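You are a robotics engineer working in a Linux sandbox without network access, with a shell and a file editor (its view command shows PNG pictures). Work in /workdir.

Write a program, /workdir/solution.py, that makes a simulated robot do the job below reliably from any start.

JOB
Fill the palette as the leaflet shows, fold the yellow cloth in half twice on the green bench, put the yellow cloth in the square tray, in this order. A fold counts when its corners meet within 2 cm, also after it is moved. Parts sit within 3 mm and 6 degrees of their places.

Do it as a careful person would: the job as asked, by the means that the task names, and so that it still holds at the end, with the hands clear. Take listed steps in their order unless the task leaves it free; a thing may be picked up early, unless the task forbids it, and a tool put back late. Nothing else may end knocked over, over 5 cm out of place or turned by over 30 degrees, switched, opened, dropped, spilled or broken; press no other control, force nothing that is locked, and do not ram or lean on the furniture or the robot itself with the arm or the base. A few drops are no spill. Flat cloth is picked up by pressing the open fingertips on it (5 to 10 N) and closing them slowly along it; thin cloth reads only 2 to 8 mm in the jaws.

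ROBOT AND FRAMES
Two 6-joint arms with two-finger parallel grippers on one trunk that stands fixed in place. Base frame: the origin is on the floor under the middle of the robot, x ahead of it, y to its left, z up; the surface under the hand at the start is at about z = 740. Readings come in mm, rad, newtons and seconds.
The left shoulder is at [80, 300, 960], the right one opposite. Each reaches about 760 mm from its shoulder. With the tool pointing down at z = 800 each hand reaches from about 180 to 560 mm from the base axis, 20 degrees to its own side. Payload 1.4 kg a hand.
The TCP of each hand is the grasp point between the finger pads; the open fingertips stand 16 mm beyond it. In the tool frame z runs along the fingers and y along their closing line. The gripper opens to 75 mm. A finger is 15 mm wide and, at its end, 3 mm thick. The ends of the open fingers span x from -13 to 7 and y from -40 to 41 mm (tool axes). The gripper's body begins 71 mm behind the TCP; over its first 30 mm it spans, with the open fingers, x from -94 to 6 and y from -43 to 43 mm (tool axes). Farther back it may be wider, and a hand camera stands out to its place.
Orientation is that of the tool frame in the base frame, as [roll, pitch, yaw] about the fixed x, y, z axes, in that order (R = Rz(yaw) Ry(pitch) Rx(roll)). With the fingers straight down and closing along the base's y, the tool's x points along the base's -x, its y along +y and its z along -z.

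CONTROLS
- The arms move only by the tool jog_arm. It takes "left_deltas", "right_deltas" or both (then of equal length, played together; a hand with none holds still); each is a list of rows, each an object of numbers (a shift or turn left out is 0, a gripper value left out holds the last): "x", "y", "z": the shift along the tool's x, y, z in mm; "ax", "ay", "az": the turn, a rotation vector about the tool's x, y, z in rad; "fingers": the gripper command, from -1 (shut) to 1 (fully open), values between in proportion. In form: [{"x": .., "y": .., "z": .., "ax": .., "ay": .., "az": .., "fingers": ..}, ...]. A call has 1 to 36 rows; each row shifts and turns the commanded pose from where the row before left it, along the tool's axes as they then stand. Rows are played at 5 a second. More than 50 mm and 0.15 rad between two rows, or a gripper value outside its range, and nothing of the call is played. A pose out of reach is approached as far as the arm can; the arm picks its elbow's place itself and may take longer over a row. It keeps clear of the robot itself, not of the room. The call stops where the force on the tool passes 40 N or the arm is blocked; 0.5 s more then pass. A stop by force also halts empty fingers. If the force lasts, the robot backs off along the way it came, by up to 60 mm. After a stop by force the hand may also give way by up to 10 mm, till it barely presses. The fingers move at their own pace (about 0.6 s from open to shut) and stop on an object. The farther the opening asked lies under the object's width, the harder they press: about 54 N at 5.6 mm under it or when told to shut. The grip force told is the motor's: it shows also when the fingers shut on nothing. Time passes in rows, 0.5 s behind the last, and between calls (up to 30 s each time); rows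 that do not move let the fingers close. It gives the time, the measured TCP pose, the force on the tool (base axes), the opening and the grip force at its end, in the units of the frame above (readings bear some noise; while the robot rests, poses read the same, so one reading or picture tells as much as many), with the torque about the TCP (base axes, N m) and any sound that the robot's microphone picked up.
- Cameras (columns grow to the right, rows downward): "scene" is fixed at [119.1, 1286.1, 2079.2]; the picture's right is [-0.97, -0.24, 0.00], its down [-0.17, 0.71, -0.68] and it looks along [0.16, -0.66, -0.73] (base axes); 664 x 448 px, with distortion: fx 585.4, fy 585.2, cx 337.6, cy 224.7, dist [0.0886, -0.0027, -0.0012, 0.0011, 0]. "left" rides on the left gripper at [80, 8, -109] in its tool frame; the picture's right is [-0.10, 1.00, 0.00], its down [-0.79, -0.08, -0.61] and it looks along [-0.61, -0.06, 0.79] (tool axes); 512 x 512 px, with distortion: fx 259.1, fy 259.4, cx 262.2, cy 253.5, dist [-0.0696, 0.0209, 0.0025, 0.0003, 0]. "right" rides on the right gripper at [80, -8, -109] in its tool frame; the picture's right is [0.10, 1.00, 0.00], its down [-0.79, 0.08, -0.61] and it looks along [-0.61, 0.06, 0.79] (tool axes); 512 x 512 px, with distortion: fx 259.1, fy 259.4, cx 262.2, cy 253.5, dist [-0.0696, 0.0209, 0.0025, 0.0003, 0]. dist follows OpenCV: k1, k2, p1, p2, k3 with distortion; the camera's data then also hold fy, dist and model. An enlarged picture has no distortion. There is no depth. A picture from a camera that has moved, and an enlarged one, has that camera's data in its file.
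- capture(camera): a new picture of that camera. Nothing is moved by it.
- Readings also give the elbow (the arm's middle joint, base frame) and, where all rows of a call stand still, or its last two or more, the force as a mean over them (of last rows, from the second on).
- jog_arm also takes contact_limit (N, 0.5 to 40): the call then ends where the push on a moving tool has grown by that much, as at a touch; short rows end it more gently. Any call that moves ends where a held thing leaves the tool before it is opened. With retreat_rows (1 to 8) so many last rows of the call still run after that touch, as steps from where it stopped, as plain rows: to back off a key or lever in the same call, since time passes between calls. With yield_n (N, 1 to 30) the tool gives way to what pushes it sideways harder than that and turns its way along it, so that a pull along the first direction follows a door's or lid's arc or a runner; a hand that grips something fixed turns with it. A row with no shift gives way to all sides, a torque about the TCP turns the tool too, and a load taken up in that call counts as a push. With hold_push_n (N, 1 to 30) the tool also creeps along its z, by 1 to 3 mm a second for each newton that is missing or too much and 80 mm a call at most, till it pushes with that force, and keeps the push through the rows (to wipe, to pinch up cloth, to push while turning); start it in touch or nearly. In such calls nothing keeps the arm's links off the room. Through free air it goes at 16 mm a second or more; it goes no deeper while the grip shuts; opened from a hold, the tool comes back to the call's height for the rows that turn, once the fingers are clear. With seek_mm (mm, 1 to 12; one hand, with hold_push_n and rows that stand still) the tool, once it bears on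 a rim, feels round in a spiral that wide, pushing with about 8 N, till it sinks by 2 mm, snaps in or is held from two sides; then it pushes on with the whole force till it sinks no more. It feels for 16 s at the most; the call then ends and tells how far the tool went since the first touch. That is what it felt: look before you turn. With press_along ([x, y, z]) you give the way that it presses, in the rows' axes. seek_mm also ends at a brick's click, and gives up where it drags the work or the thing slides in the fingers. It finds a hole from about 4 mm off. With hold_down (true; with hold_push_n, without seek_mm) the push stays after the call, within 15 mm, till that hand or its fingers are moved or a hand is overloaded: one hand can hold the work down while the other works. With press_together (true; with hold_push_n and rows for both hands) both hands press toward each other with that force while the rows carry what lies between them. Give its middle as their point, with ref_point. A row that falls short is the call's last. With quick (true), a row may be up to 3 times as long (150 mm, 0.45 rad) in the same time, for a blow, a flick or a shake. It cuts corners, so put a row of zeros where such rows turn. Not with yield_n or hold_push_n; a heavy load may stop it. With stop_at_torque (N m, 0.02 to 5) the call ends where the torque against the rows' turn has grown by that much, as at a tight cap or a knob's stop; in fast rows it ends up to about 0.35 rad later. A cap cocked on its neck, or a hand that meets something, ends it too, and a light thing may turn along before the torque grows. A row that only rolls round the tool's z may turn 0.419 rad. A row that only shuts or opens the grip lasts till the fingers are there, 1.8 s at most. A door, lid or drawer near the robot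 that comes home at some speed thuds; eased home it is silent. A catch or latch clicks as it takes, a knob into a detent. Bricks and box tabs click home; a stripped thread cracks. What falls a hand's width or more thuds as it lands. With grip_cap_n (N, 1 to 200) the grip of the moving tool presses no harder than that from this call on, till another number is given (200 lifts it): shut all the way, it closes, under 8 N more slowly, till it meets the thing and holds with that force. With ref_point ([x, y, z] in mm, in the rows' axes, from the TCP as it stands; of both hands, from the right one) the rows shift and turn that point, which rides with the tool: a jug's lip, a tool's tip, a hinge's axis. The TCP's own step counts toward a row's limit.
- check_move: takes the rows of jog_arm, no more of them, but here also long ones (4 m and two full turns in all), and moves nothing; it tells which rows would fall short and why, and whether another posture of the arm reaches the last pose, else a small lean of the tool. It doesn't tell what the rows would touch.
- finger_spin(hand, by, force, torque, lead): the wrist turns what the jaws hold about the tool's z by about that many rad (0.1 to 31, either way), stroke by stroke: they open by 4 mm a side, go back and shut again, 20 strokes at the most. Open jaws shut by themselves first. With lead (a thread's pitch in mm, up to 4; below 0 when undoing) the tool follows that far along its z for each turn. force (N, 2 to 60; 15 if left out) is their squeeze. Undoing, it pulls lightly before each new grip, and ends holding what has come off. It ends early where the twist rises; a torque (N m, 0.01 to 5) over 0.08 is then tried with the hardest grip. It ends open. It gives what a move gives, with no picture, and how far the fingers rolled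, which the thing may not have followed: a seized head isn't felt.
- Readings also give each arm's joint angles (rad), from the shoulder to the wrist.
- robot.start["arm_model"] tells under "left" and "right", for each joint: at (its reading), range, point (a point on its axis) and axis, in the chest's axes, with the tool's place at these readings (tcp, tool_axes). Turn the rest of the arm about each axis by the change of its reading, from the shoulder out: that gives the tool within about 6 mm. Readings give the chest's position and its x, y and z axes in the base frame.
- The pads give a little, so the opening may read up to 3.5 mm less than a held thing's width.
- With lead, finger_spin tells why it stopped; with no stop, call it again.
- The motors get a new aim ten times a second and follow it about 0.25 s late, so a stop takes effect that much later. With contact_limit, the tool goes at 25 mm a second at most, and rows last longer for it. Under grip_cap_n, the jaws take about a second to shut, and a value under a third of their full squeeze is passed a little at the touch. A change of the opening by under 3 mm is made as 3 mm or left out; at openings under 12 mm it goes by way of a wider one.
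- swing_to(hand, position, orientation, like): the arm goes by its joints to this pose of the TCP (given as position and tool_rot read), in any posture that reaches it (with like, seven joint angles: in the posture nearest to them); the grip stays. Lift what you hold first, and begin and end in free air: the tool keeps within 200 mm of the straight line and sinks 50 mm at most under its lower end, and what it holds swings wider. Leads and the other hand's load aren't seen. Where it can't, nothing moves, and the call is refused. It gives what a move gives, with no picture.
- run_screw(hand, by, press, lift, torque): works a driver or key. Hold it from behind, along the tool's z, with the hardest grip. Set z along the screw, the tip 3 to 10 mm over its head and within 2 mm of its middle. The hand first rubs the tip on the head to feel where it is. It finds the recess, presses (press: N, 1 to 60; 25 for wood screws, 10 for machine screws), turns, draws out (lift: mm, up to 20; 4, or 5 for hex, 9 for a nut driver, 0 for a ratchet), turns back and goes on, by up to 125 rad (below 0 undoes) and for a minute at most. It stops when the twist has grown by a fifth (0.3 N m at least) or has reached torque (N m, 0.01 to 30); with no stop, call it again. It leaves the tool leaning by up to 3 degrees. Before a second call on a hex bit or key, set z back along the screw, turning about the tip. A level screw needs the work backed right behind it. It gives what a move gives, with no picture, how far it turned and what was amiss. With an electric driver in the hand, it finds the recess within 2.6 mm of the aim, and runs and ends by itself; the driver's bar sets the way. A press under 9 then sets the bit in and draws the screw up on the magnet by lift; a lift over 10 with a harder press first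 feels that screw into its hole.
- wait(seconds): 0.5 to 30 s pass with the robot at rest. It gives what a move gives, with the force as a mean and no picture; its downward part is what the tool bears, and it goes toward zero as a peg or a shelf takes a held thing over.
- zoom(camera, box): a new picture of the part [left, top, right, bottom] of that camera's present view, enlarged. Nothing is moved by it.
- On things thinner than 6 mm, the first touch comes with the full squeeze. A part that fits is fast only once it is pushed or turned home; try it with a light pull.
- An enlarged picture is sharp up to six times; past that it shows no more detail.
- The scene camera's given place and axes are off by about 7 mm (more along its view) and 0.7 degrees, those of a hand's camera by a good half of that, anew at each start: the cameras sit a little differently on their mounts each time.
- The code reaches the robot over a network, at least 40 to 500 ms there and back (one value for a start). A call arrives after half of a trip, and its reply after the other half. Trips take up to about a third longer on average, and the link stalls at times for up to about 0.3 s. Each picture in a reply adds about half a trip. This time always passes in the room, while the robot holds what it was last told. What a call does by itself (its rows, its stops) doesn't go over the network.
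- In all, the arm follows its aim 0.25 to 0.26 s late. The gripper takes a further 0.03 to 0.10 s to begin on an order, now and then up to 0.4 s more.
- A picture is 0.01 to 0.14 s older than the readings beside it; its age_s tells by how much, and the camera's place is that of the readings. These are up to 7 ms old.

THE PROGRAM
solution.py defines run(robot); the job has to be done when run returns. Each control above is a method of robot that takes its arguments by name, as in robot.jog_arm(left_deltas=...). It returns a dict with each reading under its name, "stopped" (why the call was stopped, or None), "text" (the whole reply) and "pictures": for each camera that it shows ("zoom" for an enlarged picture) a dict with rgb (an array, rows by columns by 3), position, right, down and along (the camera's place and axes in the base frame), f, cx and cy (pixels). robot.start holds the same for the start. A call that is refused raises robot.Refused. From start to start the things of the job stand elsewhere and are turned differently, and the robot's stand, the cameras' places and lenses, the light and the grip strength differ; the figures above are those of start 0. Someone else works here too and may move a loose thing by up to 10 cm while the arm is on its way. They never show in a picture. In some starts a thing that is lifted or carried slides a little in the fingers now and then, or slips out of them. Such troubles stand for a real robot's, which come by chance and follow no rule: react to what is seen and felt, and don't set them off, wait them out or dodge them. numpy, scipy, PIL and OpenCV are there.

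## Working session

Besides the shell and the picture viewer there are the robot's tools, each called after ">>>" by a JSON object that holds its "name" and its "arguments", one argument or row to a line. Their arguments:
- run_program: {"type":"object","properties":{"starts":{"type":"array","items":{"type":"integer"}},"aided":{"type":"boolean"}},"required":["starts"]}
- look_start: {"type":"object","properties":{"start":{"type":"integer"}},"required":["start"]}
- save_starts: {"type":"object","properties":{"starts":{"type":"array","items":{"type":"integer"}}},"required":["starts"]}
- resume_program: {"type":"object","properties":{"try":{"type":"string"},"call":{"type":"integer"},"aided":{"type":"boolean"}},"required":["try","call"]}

Start 0 reads:
time: 0.0
left_position: [260.7, 295.1, 996.9]
left_tool_rot: [-3.135, -0.002, 3.141]
left_ft_force: [-0.1, -0.3, -0.6]
left_ft_torque: [-0.01, 0.0, -0.01]
left_gripper_width: 74.9
left_grip_force: 0.1
left_joint angles: [0.016, -0.099, 0.0, 1.854, 1.391, 1.564, 0.016]
left_elbow: [54.1, 300.2, 1222.9]
right_position: [271.4, -24.7, 958.0]
right_tool_rot: [-3.135, -0.002, 3.141]
right_ft_force: [0.1, 0.0, 0.0]
right_ft_torque: [0.01, -0.01, -0.02]
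right_gripper_width: 74.9
right_grip_force: 0.1
right_joint angles: [0.824, 0.41, 0.0, 1.417, 1.323, 1.574, 0.824]
right_elbow: [144.9, -208.0, 1202.0]
chest position: [0.1, 0.2, 960.1]
chest axes: [[1.0, -0.0002, 0.0], [0.0002, 1.0, 0.0], [0.0, 0.0, 1.0]]
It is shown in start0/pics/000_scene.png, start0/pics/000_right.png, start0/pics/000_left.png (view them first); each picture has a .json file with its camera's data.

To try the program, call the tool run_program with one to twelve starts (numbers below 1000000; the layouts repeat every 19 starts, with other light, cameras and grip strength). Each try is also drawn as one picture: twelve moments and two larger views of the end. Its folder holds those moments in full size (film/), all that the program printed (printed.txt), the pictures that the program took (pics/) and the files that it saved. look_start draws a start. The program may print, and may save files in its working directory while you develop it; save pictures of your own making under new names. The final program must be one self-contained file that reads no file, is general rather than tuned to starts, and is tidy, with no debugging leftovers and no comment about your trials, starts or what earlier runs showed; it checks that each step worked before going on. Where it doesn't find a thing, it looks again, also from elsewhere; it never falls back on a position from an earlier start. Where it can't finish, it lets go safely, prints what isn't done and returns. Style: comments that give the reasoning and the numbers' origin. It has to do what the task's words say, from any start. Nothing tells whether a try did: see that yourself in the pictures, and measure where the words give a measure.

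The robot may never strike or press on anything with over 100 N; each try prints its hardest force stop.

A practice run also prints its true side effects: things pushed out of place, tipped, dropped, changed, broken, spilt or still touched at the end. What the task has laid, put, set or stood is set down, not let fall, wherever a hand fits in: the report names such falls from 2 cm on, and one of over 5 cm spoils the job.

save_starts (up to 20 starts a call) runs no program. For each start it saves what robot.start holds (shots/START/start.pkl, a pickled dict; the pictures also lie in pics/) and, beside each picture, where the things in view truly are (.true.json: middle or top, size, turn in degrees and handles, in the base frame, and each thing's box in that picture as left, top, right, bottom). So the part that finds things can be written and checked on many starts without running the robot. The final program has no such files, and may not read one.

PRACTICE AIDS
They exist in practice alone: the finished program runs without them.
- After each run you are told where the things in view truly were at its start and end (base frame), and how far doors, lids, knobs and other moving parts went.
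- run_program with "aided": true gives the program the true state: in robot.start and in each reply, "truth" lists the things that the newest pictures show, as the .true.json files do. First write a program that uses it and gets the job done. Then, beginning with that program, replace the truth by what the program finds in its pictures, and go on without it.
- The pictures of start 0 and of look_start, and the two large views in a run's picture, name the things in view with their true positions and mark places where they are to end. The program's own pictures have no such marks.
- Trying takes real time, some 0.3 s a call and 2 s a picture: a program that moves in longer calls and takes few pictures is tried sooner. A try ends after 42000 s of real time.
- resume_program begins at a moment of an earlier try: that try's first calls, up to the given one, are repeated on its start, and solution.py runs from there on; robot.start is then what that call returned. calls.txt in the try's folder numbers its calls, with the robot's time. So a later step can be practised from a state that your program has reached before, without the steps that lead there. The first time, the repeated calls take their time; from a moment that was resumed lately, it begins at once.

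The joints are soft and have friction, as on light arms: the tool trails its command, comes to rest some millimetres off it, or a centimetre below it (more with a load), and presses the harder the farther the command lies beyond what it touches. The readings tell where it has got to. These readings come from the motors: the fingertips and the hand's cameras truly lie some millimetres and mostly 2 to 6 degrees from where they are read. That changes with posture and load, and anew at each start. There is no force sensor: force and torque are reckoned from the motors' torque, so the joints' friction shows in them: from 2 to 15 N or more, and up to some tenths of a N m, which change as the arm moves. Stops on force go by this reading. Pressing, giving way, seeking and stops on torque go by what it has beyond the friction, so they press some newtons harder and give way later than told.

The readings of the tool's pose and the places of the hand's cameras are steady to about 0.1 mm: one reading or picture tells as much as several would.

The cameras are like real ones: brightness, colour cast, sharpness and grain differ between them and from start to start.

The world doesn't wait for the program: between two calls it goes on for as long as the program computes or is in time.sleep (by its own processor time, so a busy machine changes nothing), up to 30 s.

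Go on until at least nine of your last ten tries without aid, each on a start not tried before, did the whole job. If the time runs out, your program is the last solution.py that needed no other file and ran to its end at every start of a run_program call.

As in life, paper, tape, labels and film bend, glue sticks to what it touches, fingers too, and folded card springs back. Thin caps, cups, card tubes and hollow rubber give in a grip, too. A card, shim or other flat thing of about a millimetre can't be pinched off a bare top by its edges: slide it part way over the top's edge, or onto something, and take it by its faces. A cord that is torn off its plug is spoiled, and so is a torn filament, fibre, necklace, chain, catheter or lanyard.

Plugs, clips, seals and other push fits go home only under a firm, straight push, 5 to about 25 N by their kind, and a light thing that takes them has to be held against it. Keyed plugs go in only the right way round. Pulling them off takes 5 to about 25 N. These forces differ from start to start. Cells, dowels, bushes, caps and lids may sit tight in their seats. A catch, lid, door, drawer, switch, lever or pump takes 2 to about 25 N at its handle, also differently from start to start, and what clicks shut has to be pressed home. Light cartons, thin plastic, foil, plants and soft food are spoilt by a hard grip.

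```bash
cd /workdir; ls -laR . | head -50; cat start0/pics/*.json; nproc; python3 -c "import cv2, scipy, numpy; print(cv2.__version__, scipy.__version__, numpy.__version__)"
```

```text
.:
total 16
drwxr-xr-x  4 agent agent 4096 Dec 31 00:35 .
drwxr-xr-x 22 root  root  4096 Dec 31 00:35 ..
drwxr-xr-x  2 agent agent 4096 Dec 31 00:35 pics
drwxr-xr-x  3 agent agent 4096 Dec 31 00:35 start0

./pics:
total 8
drwxr-xr-x 2 agent agent 4096 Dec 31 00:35 .
drwxr-xr-x 4 agent agent 4096 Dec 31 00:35 ..

./start0:
total 12
drwxr-xr-x 3 agent agent 4096 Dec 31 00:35 .
drwxr-xr-x 4 agent agent 4096 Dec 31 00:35 ..
drwxr-xr-x 2 agent agent 4096 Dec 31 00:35 pics

./start0/pics:
total 1220
drwxr-xr-x 2 agent agent   4096 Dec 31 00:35 .
drwxr-xr-x 3 agent agent   4096 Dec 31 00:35 ..
-rw-r--r-- 1 agent agent    275 Jan  1  1970 000_left.json
-rw-r--r-- 1 agent agent 398275 Jan  1  1970 000_left.png
-rw-r--r-- 1 agent agent    275 Jan  1  1970 000_right.json
-rw-r--r-- 1 agent agent 391776 Jan  1  1970 000_right.png
-rw-r--r-- 1 agent agent    275 Jan  1  1970 000_scene.json
-rw-r--r-- 1 agent agent 430965 Jan  1  1970 000_scene.png
{"position": [180.4, 302.9, 1105.5], "right": [0.0985, 0.9952, -0.0054], "down": [0.7878, -0.0746, 0.6113], "along": [0.608, -0.0645, -0.7913], "f": 259.1, "cx": 262.2, "cy": 253.5, "fy": 259.4, "dist": [-0.0696, 0.0209, 0.0025, 0.0003, 0], "model": "radial", "age_s": 0.026}{"position": [190.8, -31.7, 1067.8], "right": [-0.0966, 0.9953, -0.0064], "down": [0.7878, 0.0805, 0.6107], "along": [0.6084, 0.0539, -0.7919], "f": 259.1, "cx": 262.2, "cy": 253.5, "fy": 259.4, "dist": [-0.0696, 0.0209, 0.0025, 0.0003, 0], "model": "radial", "age_s": 0.032}{"position": [119.1, 1286.1, 2079.2], "right": [-0.971, -0.2391, 0.0], "down": [-0.1743, 0.708, -0.6844], "along":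 [0.1636, -0.6645, -0.7291], "f": 585.4, "cx": 337.6, "cy": 224.7, "fy": 585.2, "dist": [0.0886, -0.0027, -0.0012, 0.0011, 0], "model": "radial", "age_s": 0.028}2
4.12.0 1.16.1 2.3.5
```

View /workdir/start0/pics/000_scene.png

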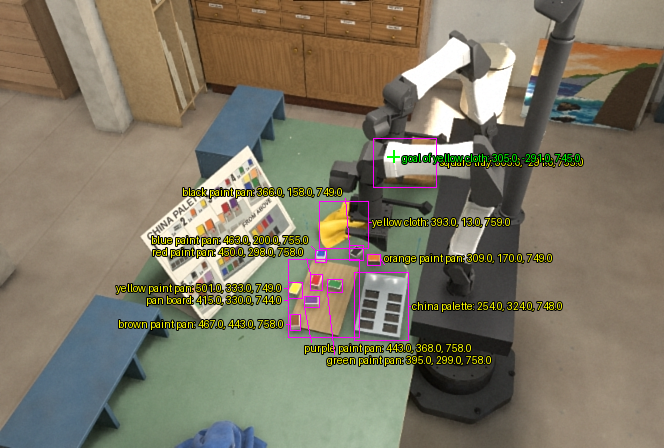

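View /workdir/start0/pics/000_right.png

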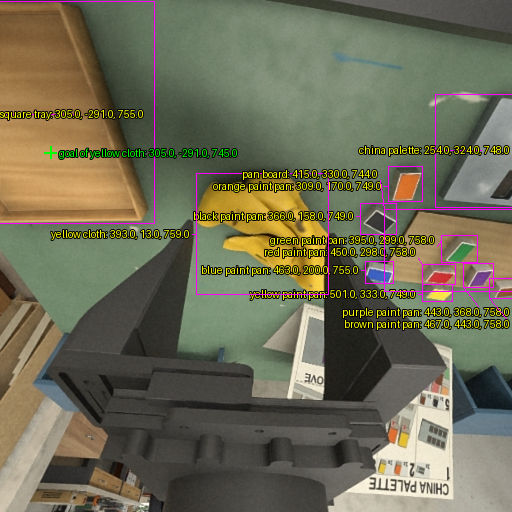

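View /workdir/start0/pics/000_left.png

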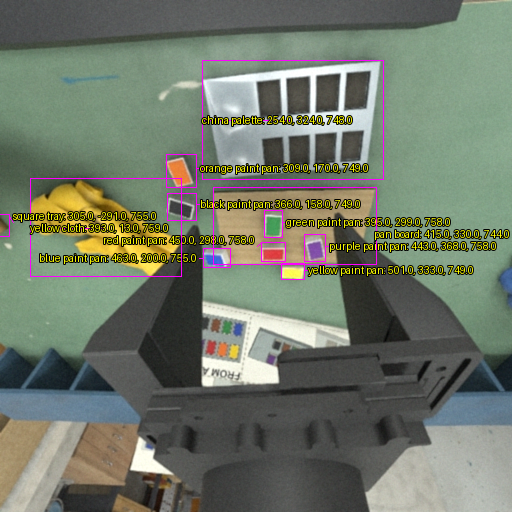

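>>> {"name": "save_starts", "arguments": {
  "starts": [0,1,2,3,4,5,6,7,8,9,10,11,12,13,14,15,16,17,18]
}}

```text
shots/0: start.pkl, pics/000_scene.true.json, pics/000_right.true.json, pics/000_left.true.json
shots/1: start.pkl, pics/000_scene.true.json, pics/000_right.true.json, pics/000_left.true.json
shots/2: start.pkl, pics/000_scene.true.json, pics/000_right.true.json, pics/000_left.true.json
shots/3: start.pkl, pics/000_scene.true.json, pics/000_right.true.json, pics/000_left.true.json
shots/4: start.pkl, pics/000_scene.true.json, pics/000_right.true.json, pics/000_left.true.json
shots/5: start.pkl, pics/000_scene.true.json, pics/000_right.true.json, pics/000_left.true.json
shots/6: start.pkl, pics/000_scene.true.json, pics/000_right.true.json, pics/000_left.true.json
shots/7: start.pkl, pics/000_scene.true.json, pics/000_right.true.json, pics/000_left.true.json
shots/8: start.pkl, pics/000_scene.true.json, pics/000_right.true.json, pics/000_left.true.json
shots/9: start.pkl, pics/000_scene.true.json, pics/000_right.true.json, pics/000_left.true.json
shots/10: start.pkl, pics/000_scene.true.json, pics/000_right.true.json, pics/000_left.true.json
shots/11: start.pkl, pics/000_scene.true.json, pics/000_right.true.json, pics/000_left.true.json
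shots/12: start.pkl, pics/000_scene.true.json, pics/000_right.true.json, pics/000_left.true.json
shots/13: start.pkl, pics/000_scene.true.json, pics/000_right.true.json, pics/000_left.true.json
shots/14: start.pkl, pics/000_scene.true.json, pics/000_right.true.json, pics/000_left.true.json
shots/15: start.pkl, pics/000_scene.true.json, pics/000_right.true.json, pics/000_left.true.json
shots/16: start.pkl, pics/000_scene.true.json, pics/000_right.true.json, pics/000_left.true.json
shots/17: start.pkl, pics/000_scene.true.json, pics/000_right.true.json, pics/000_left.true.json
shots/18: start.pkl, pics/000_scene.true.json, pics/000_right.true.json, pics/000_left.true.json
```

>>> {"name": "look_start", "arguments": {
  "start": 1
}}

```text
time: 0.0
left_position: [186.8, 626.1, 959.7]
left_tool_rot: [3.13, -0.005, 3.141]
left_ft_force: [-0.8, -0.1, 0.3]
left_ft_torque: [0.01, 0.0, -0.03]
left_gripper_width: 75.0
left_grip_force: 0.1
left_joint angles: [-1.084, 0.363, 0.0, 1.475, 1.295, 1.581, -1.084]
left_elbow: [113.2, 401.1, 1207.0]
right_position: [272.6, 12.2, 957.2]
right_tool_rot: [-3.136, 0.0, -3.138]
right_ft_force: [0.2, 0.1, -0.2]
right_ft_torque: [-0.04, 0.01, -0.01]
right_gripper_width: 75.0
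right_grip_force: 0.1
right_joint angles: [0.885, 0.527, 0.0, 1.246, 1.372, 1.574, 0.881]
right_elbow: [157.1, -181.9, 1187.9]
chest position: [-0.0, -0.0, 959.8]
chest axes: [[1.0, -0.0002, 0.0], [0.0002, 1.0, 0.0], [0.0, 0.0, 1.0]]
pictures: runs/002_start1/pics/000_scene.png, runs/002_start1/pics/000_right.png, runs/002_start1/pics/000_left.png
```

```bash
cd /workdir; ls -R shots/0 runs; cat shots/0/pics/000_scene.true.json; python3 -c "
import pickle
d=pickle.load(open('shots/0/start.pkl','rb'))
for k,v in d.items():
    if k=='pictures':
        for c,p in v.items():
            print(c,{a:(b if a!='rgb' else b.shape) for a,b in p.items()})
    else: print(k,v)
"
```

```text
runs:
002_start1

runs/002_start1:
pics

runs/002_start1/pics:
000_left.json
000_left.png
000_right.json
000_right.png
000_scene.json
000_scene.png

shots/0:
pics
start.pkl

shots/0/pics:
000_left.json
000_left.png
000_left.true.json
000_right.json
000_right.png
000_right.true.json
000_scene.json
000_scene.png
000_scene.true.json
{"time_s": 0.0, "things": [{"name": "china palette", "centre": [254.0, 324.0, 748.0], "size": [200.0, 120.0, 16.0], "yaw": -87.0, "tilt": 0, "foot_top_z": [740.0, 756.0], "box": [354, 272, 408, 340]}, {"name": "yellow paint pan", "centre": [501.0, 333.0, 749.0], "size": [26.0, 38.0, 18.0], "yaw": 176.0, "tilt": 0, "foot_top_z": [740.0, 758.0], "box": [288, 282, 302, 298]}, {"name": "orange paint pan", "centre": [309.0, 170.0, 749.0], "size": [26.0, 38.0, 18.0], "yaw": 100.0, "tilt": 0, "foot_top_z": [740.0, 758.0], "box": [367, 254, 380, 265]}, {"name": "red paint pan", "centre": [450.0, 298.0, 758.0], "size": [26.0, 38.0, 18.0], "yaw": 0.0, "tilt": 0, "foot_top_z": [749.0, 767.0], "box": [310, 274, 322, 290]}, {"name": "purple paint pan", "centre": [443.0, 368.0, 758.0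], "size": [26.0, 38.0, 18.0], "yaw": 105.0, "tilt": 0, "foot_top_z": [749.0, 767.0], "box": [304, 296, 319, 307]}, {"name": "blue paint pan", "centre": [463.0, 200.0, 755.0], "size": [26.0, 38.0, 18.0], "yaw": -171.0, "tilt": 19, "foot_top_z": [740.0, 770.0], "box": [315, 250, 326, 262]}, {"name": "green paint pan", "centre": [395.0, 299.0, 758.0], "size": [26.0, 38.0, 18.0], "yaw": 86.0, "tilt": 0, "foot_top_z": [749.0, 767.0], "box": [327, 279, 342, 292]}, {"name": "brown paint pan", "centre": [467.0, 443.0, 758.0], "size": [26.0, 38.0, 18.0], "yaw": 19.0, "tilt": 0, "foot_top_z": [749.0, 767.0], "box": [290, 314, 300, 330]}, {"name": "black paint pan", "centre": [366.0, 158.0, 749.0], "size": [26.0, 38.0, 18.0], "yaw": -22.0, "tilt": 0, "foot_top_z": [740.0, 758.0], "box": [349, 245, 363, 260]}, {"name": "yellow cloth", "centre": [393.0, 13.0, 759.0], "corners": [[503.0, 65.0, 748.0], [457.0, 156.0, 741.0], [314.0, 14.0, 752.0], [396.0, -97.0, 751.0]], "top_z": 791.0, "own_corners": [[321.0, 6.0, 741.0], [405.0, -57.0, 741.0], [456.0, -59.0, 741.0], [457.0, 156.0, 741.0]], "lies_open": 0.27, "box": [319, 201, 368, 248]}, {"name": "green bench", "top": [550.0, 250.0, 740.0], "size": [1380.0, 800.0], "yaw": -90.0}, {"name": "square tray", "top": [305.0, -291.0, 745.0], "size": [208.0, 208.0], "yaw": -82.0}, {"name": "pan board", "centre": [415.0, 330.0, 744.0], "size": [240.0, 140.0, 9.0], "yaw": -90.0, "tilt": 0, "foot_top_z": [740.0, 749.0], "box": [288, 259, 359, 337]}, {"name": "square tray", "centre": [305.0, -291.0, 755.0], "size": [220.0, 220.0, 30.0], "yaw": -82.0, "tilt": 0, "foot_top_z": [740.0, 770.0], "box": [373, 138, 436, 187]}]}stopped None
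text time: 0.0
left_position: [260.7, 295.1, 996.9]
left_tool_rot: [-3.135, -0.002, 3.141]
left_ft_force: [-0.1, -0.3, -0.6]
left_ft_torque: [-0.01, 0.0, -0.01]
left_gripper_width: 74.9
left_grip_force: 0.1
left_joint angles: [0.016, -0.099, 0.0, 1.854, 1.391, 1.564, 0.016]
left_elbow: [54.1, 300.2, 1222.9]
right_position: [271.4, -24.7, 958.0]
right_tool_rot: [-3.135, -0.002, 3.141]
right_ft_force: [0.1, 0.0, 0.0]
right_ft_torque: [0.01, -0.01, -0.02]
right_gripper_width: 74.9
right_grip_force: 0.1
right_joint angles: [0.824, 0.41, 0.0, 1.417, 1.323, 1.574, 0.824]
right_elbow: [144.9, -208.0, 1202.0]
chest position: [0.1, 0.2, 960.1]
chest axes: [[1.0, -0.0002, 0.0], [0.0002, 1.0, 0.0], [0.0, 0.0, 1.0]]
time 0.0
left_position [260.7, 295.1, 996.9]
left_tool_rot [-3.135, -0.002, 3.141]
left_ft_force [-0.1, -0.3, -0.6]
left_ft_torque [-0.01, 0.0, -0.01]
left_gripper_width 74.9
left_grip_force 0.1
left_joint angles [0.016, -0.099, 0.0, 1.854, 1.391, 1.564, 0.016]
left_elbow [54.1, 300.2, 1222.9]
right_position [271.4, -24.7, 958.0]
right_tool_rot [-3.135, -0.002, 3.141]
right_ft_force [0.1, 0.0, 0.0]
right_ft_torque [0.01, -0.01, -0.02]
right_gripper_width 74.9
right_grip_force 0.1
right_joint angles [0.824, 0.41, 0.0, 1.417, 1.323, 1.574, 0.824]
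right_elbow [144.9, -208.0, 1202.0]
chest position [0.1, 0.2, 960.1]
chest axes [[1.0, -0.0002, 0.0], [0.0002, 1.0, 0.0], [0.0, 0.0, 1.0]]
scene {'position': array([ 119.1, 1286.1, 2079.2]), 'right': array([-0.971 , -0.2391,  0.    ]), 'down': array([-0.1743,  0.708 , -0.6844]), 'along': array([ 0.1636, -0.6645, -0.7291]), 'f': 585.4, 'cx': 337.6, 'cy': 224.7, 'fy': 585.2, 'dist': array([ 0.0886, -0.0027, -0.0012,  0.0011,  0.    ]), 'model': 'radial', 'age_s': 0.028, 'rgb': (448, 664, 3)}
right {'position': array([ 190.8,  -31.7, 1067.8]), 'right': array([-0.0966,  0.9953, -0.0064]), 'down': array([0.7878, 0.0805, 0.6107]), 'along': array([ 0.6084,  0.0539, -0.7919]), 'f': 259.1, 'cx': 262.2, 'cy': 253.5, 'fy': 259.4, 'dist': array([-0.0696,  0.0209,  0.0025,  0.0003,  0.    ]), 'model': 'radial', 'age_s': 0.032, 'rgb': (512, 512, 3)}
left {'position': array([ 180.4,  302.9, 1105.5]), 'right': array([ 0.0985,  0.9952, -0.0054]), 'down': array([ 0.7878, -0.0746,  0.6113]), 'along': array([ 0.608 , -0.0645, -0.7913]), 'f': 259.1, 'cx': 262.2, 'cy': 253.5, 'fy': 259.4, 'dist': array([-0.0696,  0.0209,  0.0025,  0.0003,  0.    ]), 'model': 'radial', 'age_s': 0.026, 'rgb': (512, 512, 3)}
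arm_model {'left': {'at': [0.01553, -0.10018, 0.0, 1.85371, 1.3905, 1.56451, 0.01518], 'range': [[-2.58309, 3.01942], [-1.53589, 2.05949], [0.0, 0.0], [0.03491, 3.05433], [-1.53589, 1.53589], [0.03491, 3.10669], [-2.05949, 2.05949]], 'point': [[60.0, 300.0, -40.9], [80.0, 299.7, 0.0], [80.0, 299.7, 0.0], [53.6, 300.1, 262.7], [305.4, 296.2, 277.2], [344.7, 295.6, 203.1], [305.1, 296.0, 167.9]], 'axis': [[0.0, 0.0, -1.0], [0.0155, 0.9999, 0.0], [0.0, 0.0, 0.0], [0.0155, 0.9999, 0.0], [0.0155, 0.9999, 0.0], [0.9999, -0.0155, -0.0024], [0.0025, 0.0063, 1.0]], 'slides': [False, False, False, False, False, False, False], 'tcp': [260.8, 295.2, 37.0], 'tool_axes': [[-1.0, 0.0002, 0.0025], [0.0002, 1.0, -0.0063], [-0.0025, -0.0063, -1.0]]}, 'right': {'at': [0.82449, 0.4105, 0.0, 1.41651, 1.32226, 1.57429, 0.82432], 'range': [[-2.58309, 3.01942], [-1.53589, 2.05949], [0.0, 0.0], [0.03491, 3.05433], [-1.53589, 1.53589], [0.03491, 3.10669], [-2.05949, 2.05949]], 'point': [[60.0, -300.0, -40.9], [73.6, -285.3, 0.0], [73.6, -285.3, 0.0], [145.1, -208.0, 242.1], [316.3, -22.8, 238.1], [342.8, 5.8, 163.8], [315.9, -23.5, 128.8]], 'axis': [[0.0, 0.0, 1.0], [-0.7342, 0.679, 0.0], [0.0, 0.0, 0.0], [-0.7342, 0.679, 0.0], [-0.7342, 0.679, 0.0], [-0.6789, -0.7342, 0.0075], [-0.0026, -0.0078, -1.0]], 'slides': [False, False, False, False, False, False, False], 'tcp': [271.5, -24.5, -2.1], 'tool_axes': [[-1.0, -0.0001, 0.0026], [-0.0002, 1.0, -0.0078], [-0.0026, -0.0078, -1.0]]}}
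```

```bash
cd /workdir; mkdir -p v; python3 -c "
import cv2,numpy as np
for g in range(5):
    ims=[cv2.imread(f'shots/{i}/pics/000_scene.png') if i<19 else np.zeros((448,664,3),np.uint8) for i in range(g*4,g*4+4)]
    ims=[cv2.resize(i,(664,448)) for i in ims]
    cv2.imwrite(f'v/sc{g}.png',np.vstack([np.hstack(ims[:2]),np.hstack(ims[2:])]))
"
```

```text
(no output)
```

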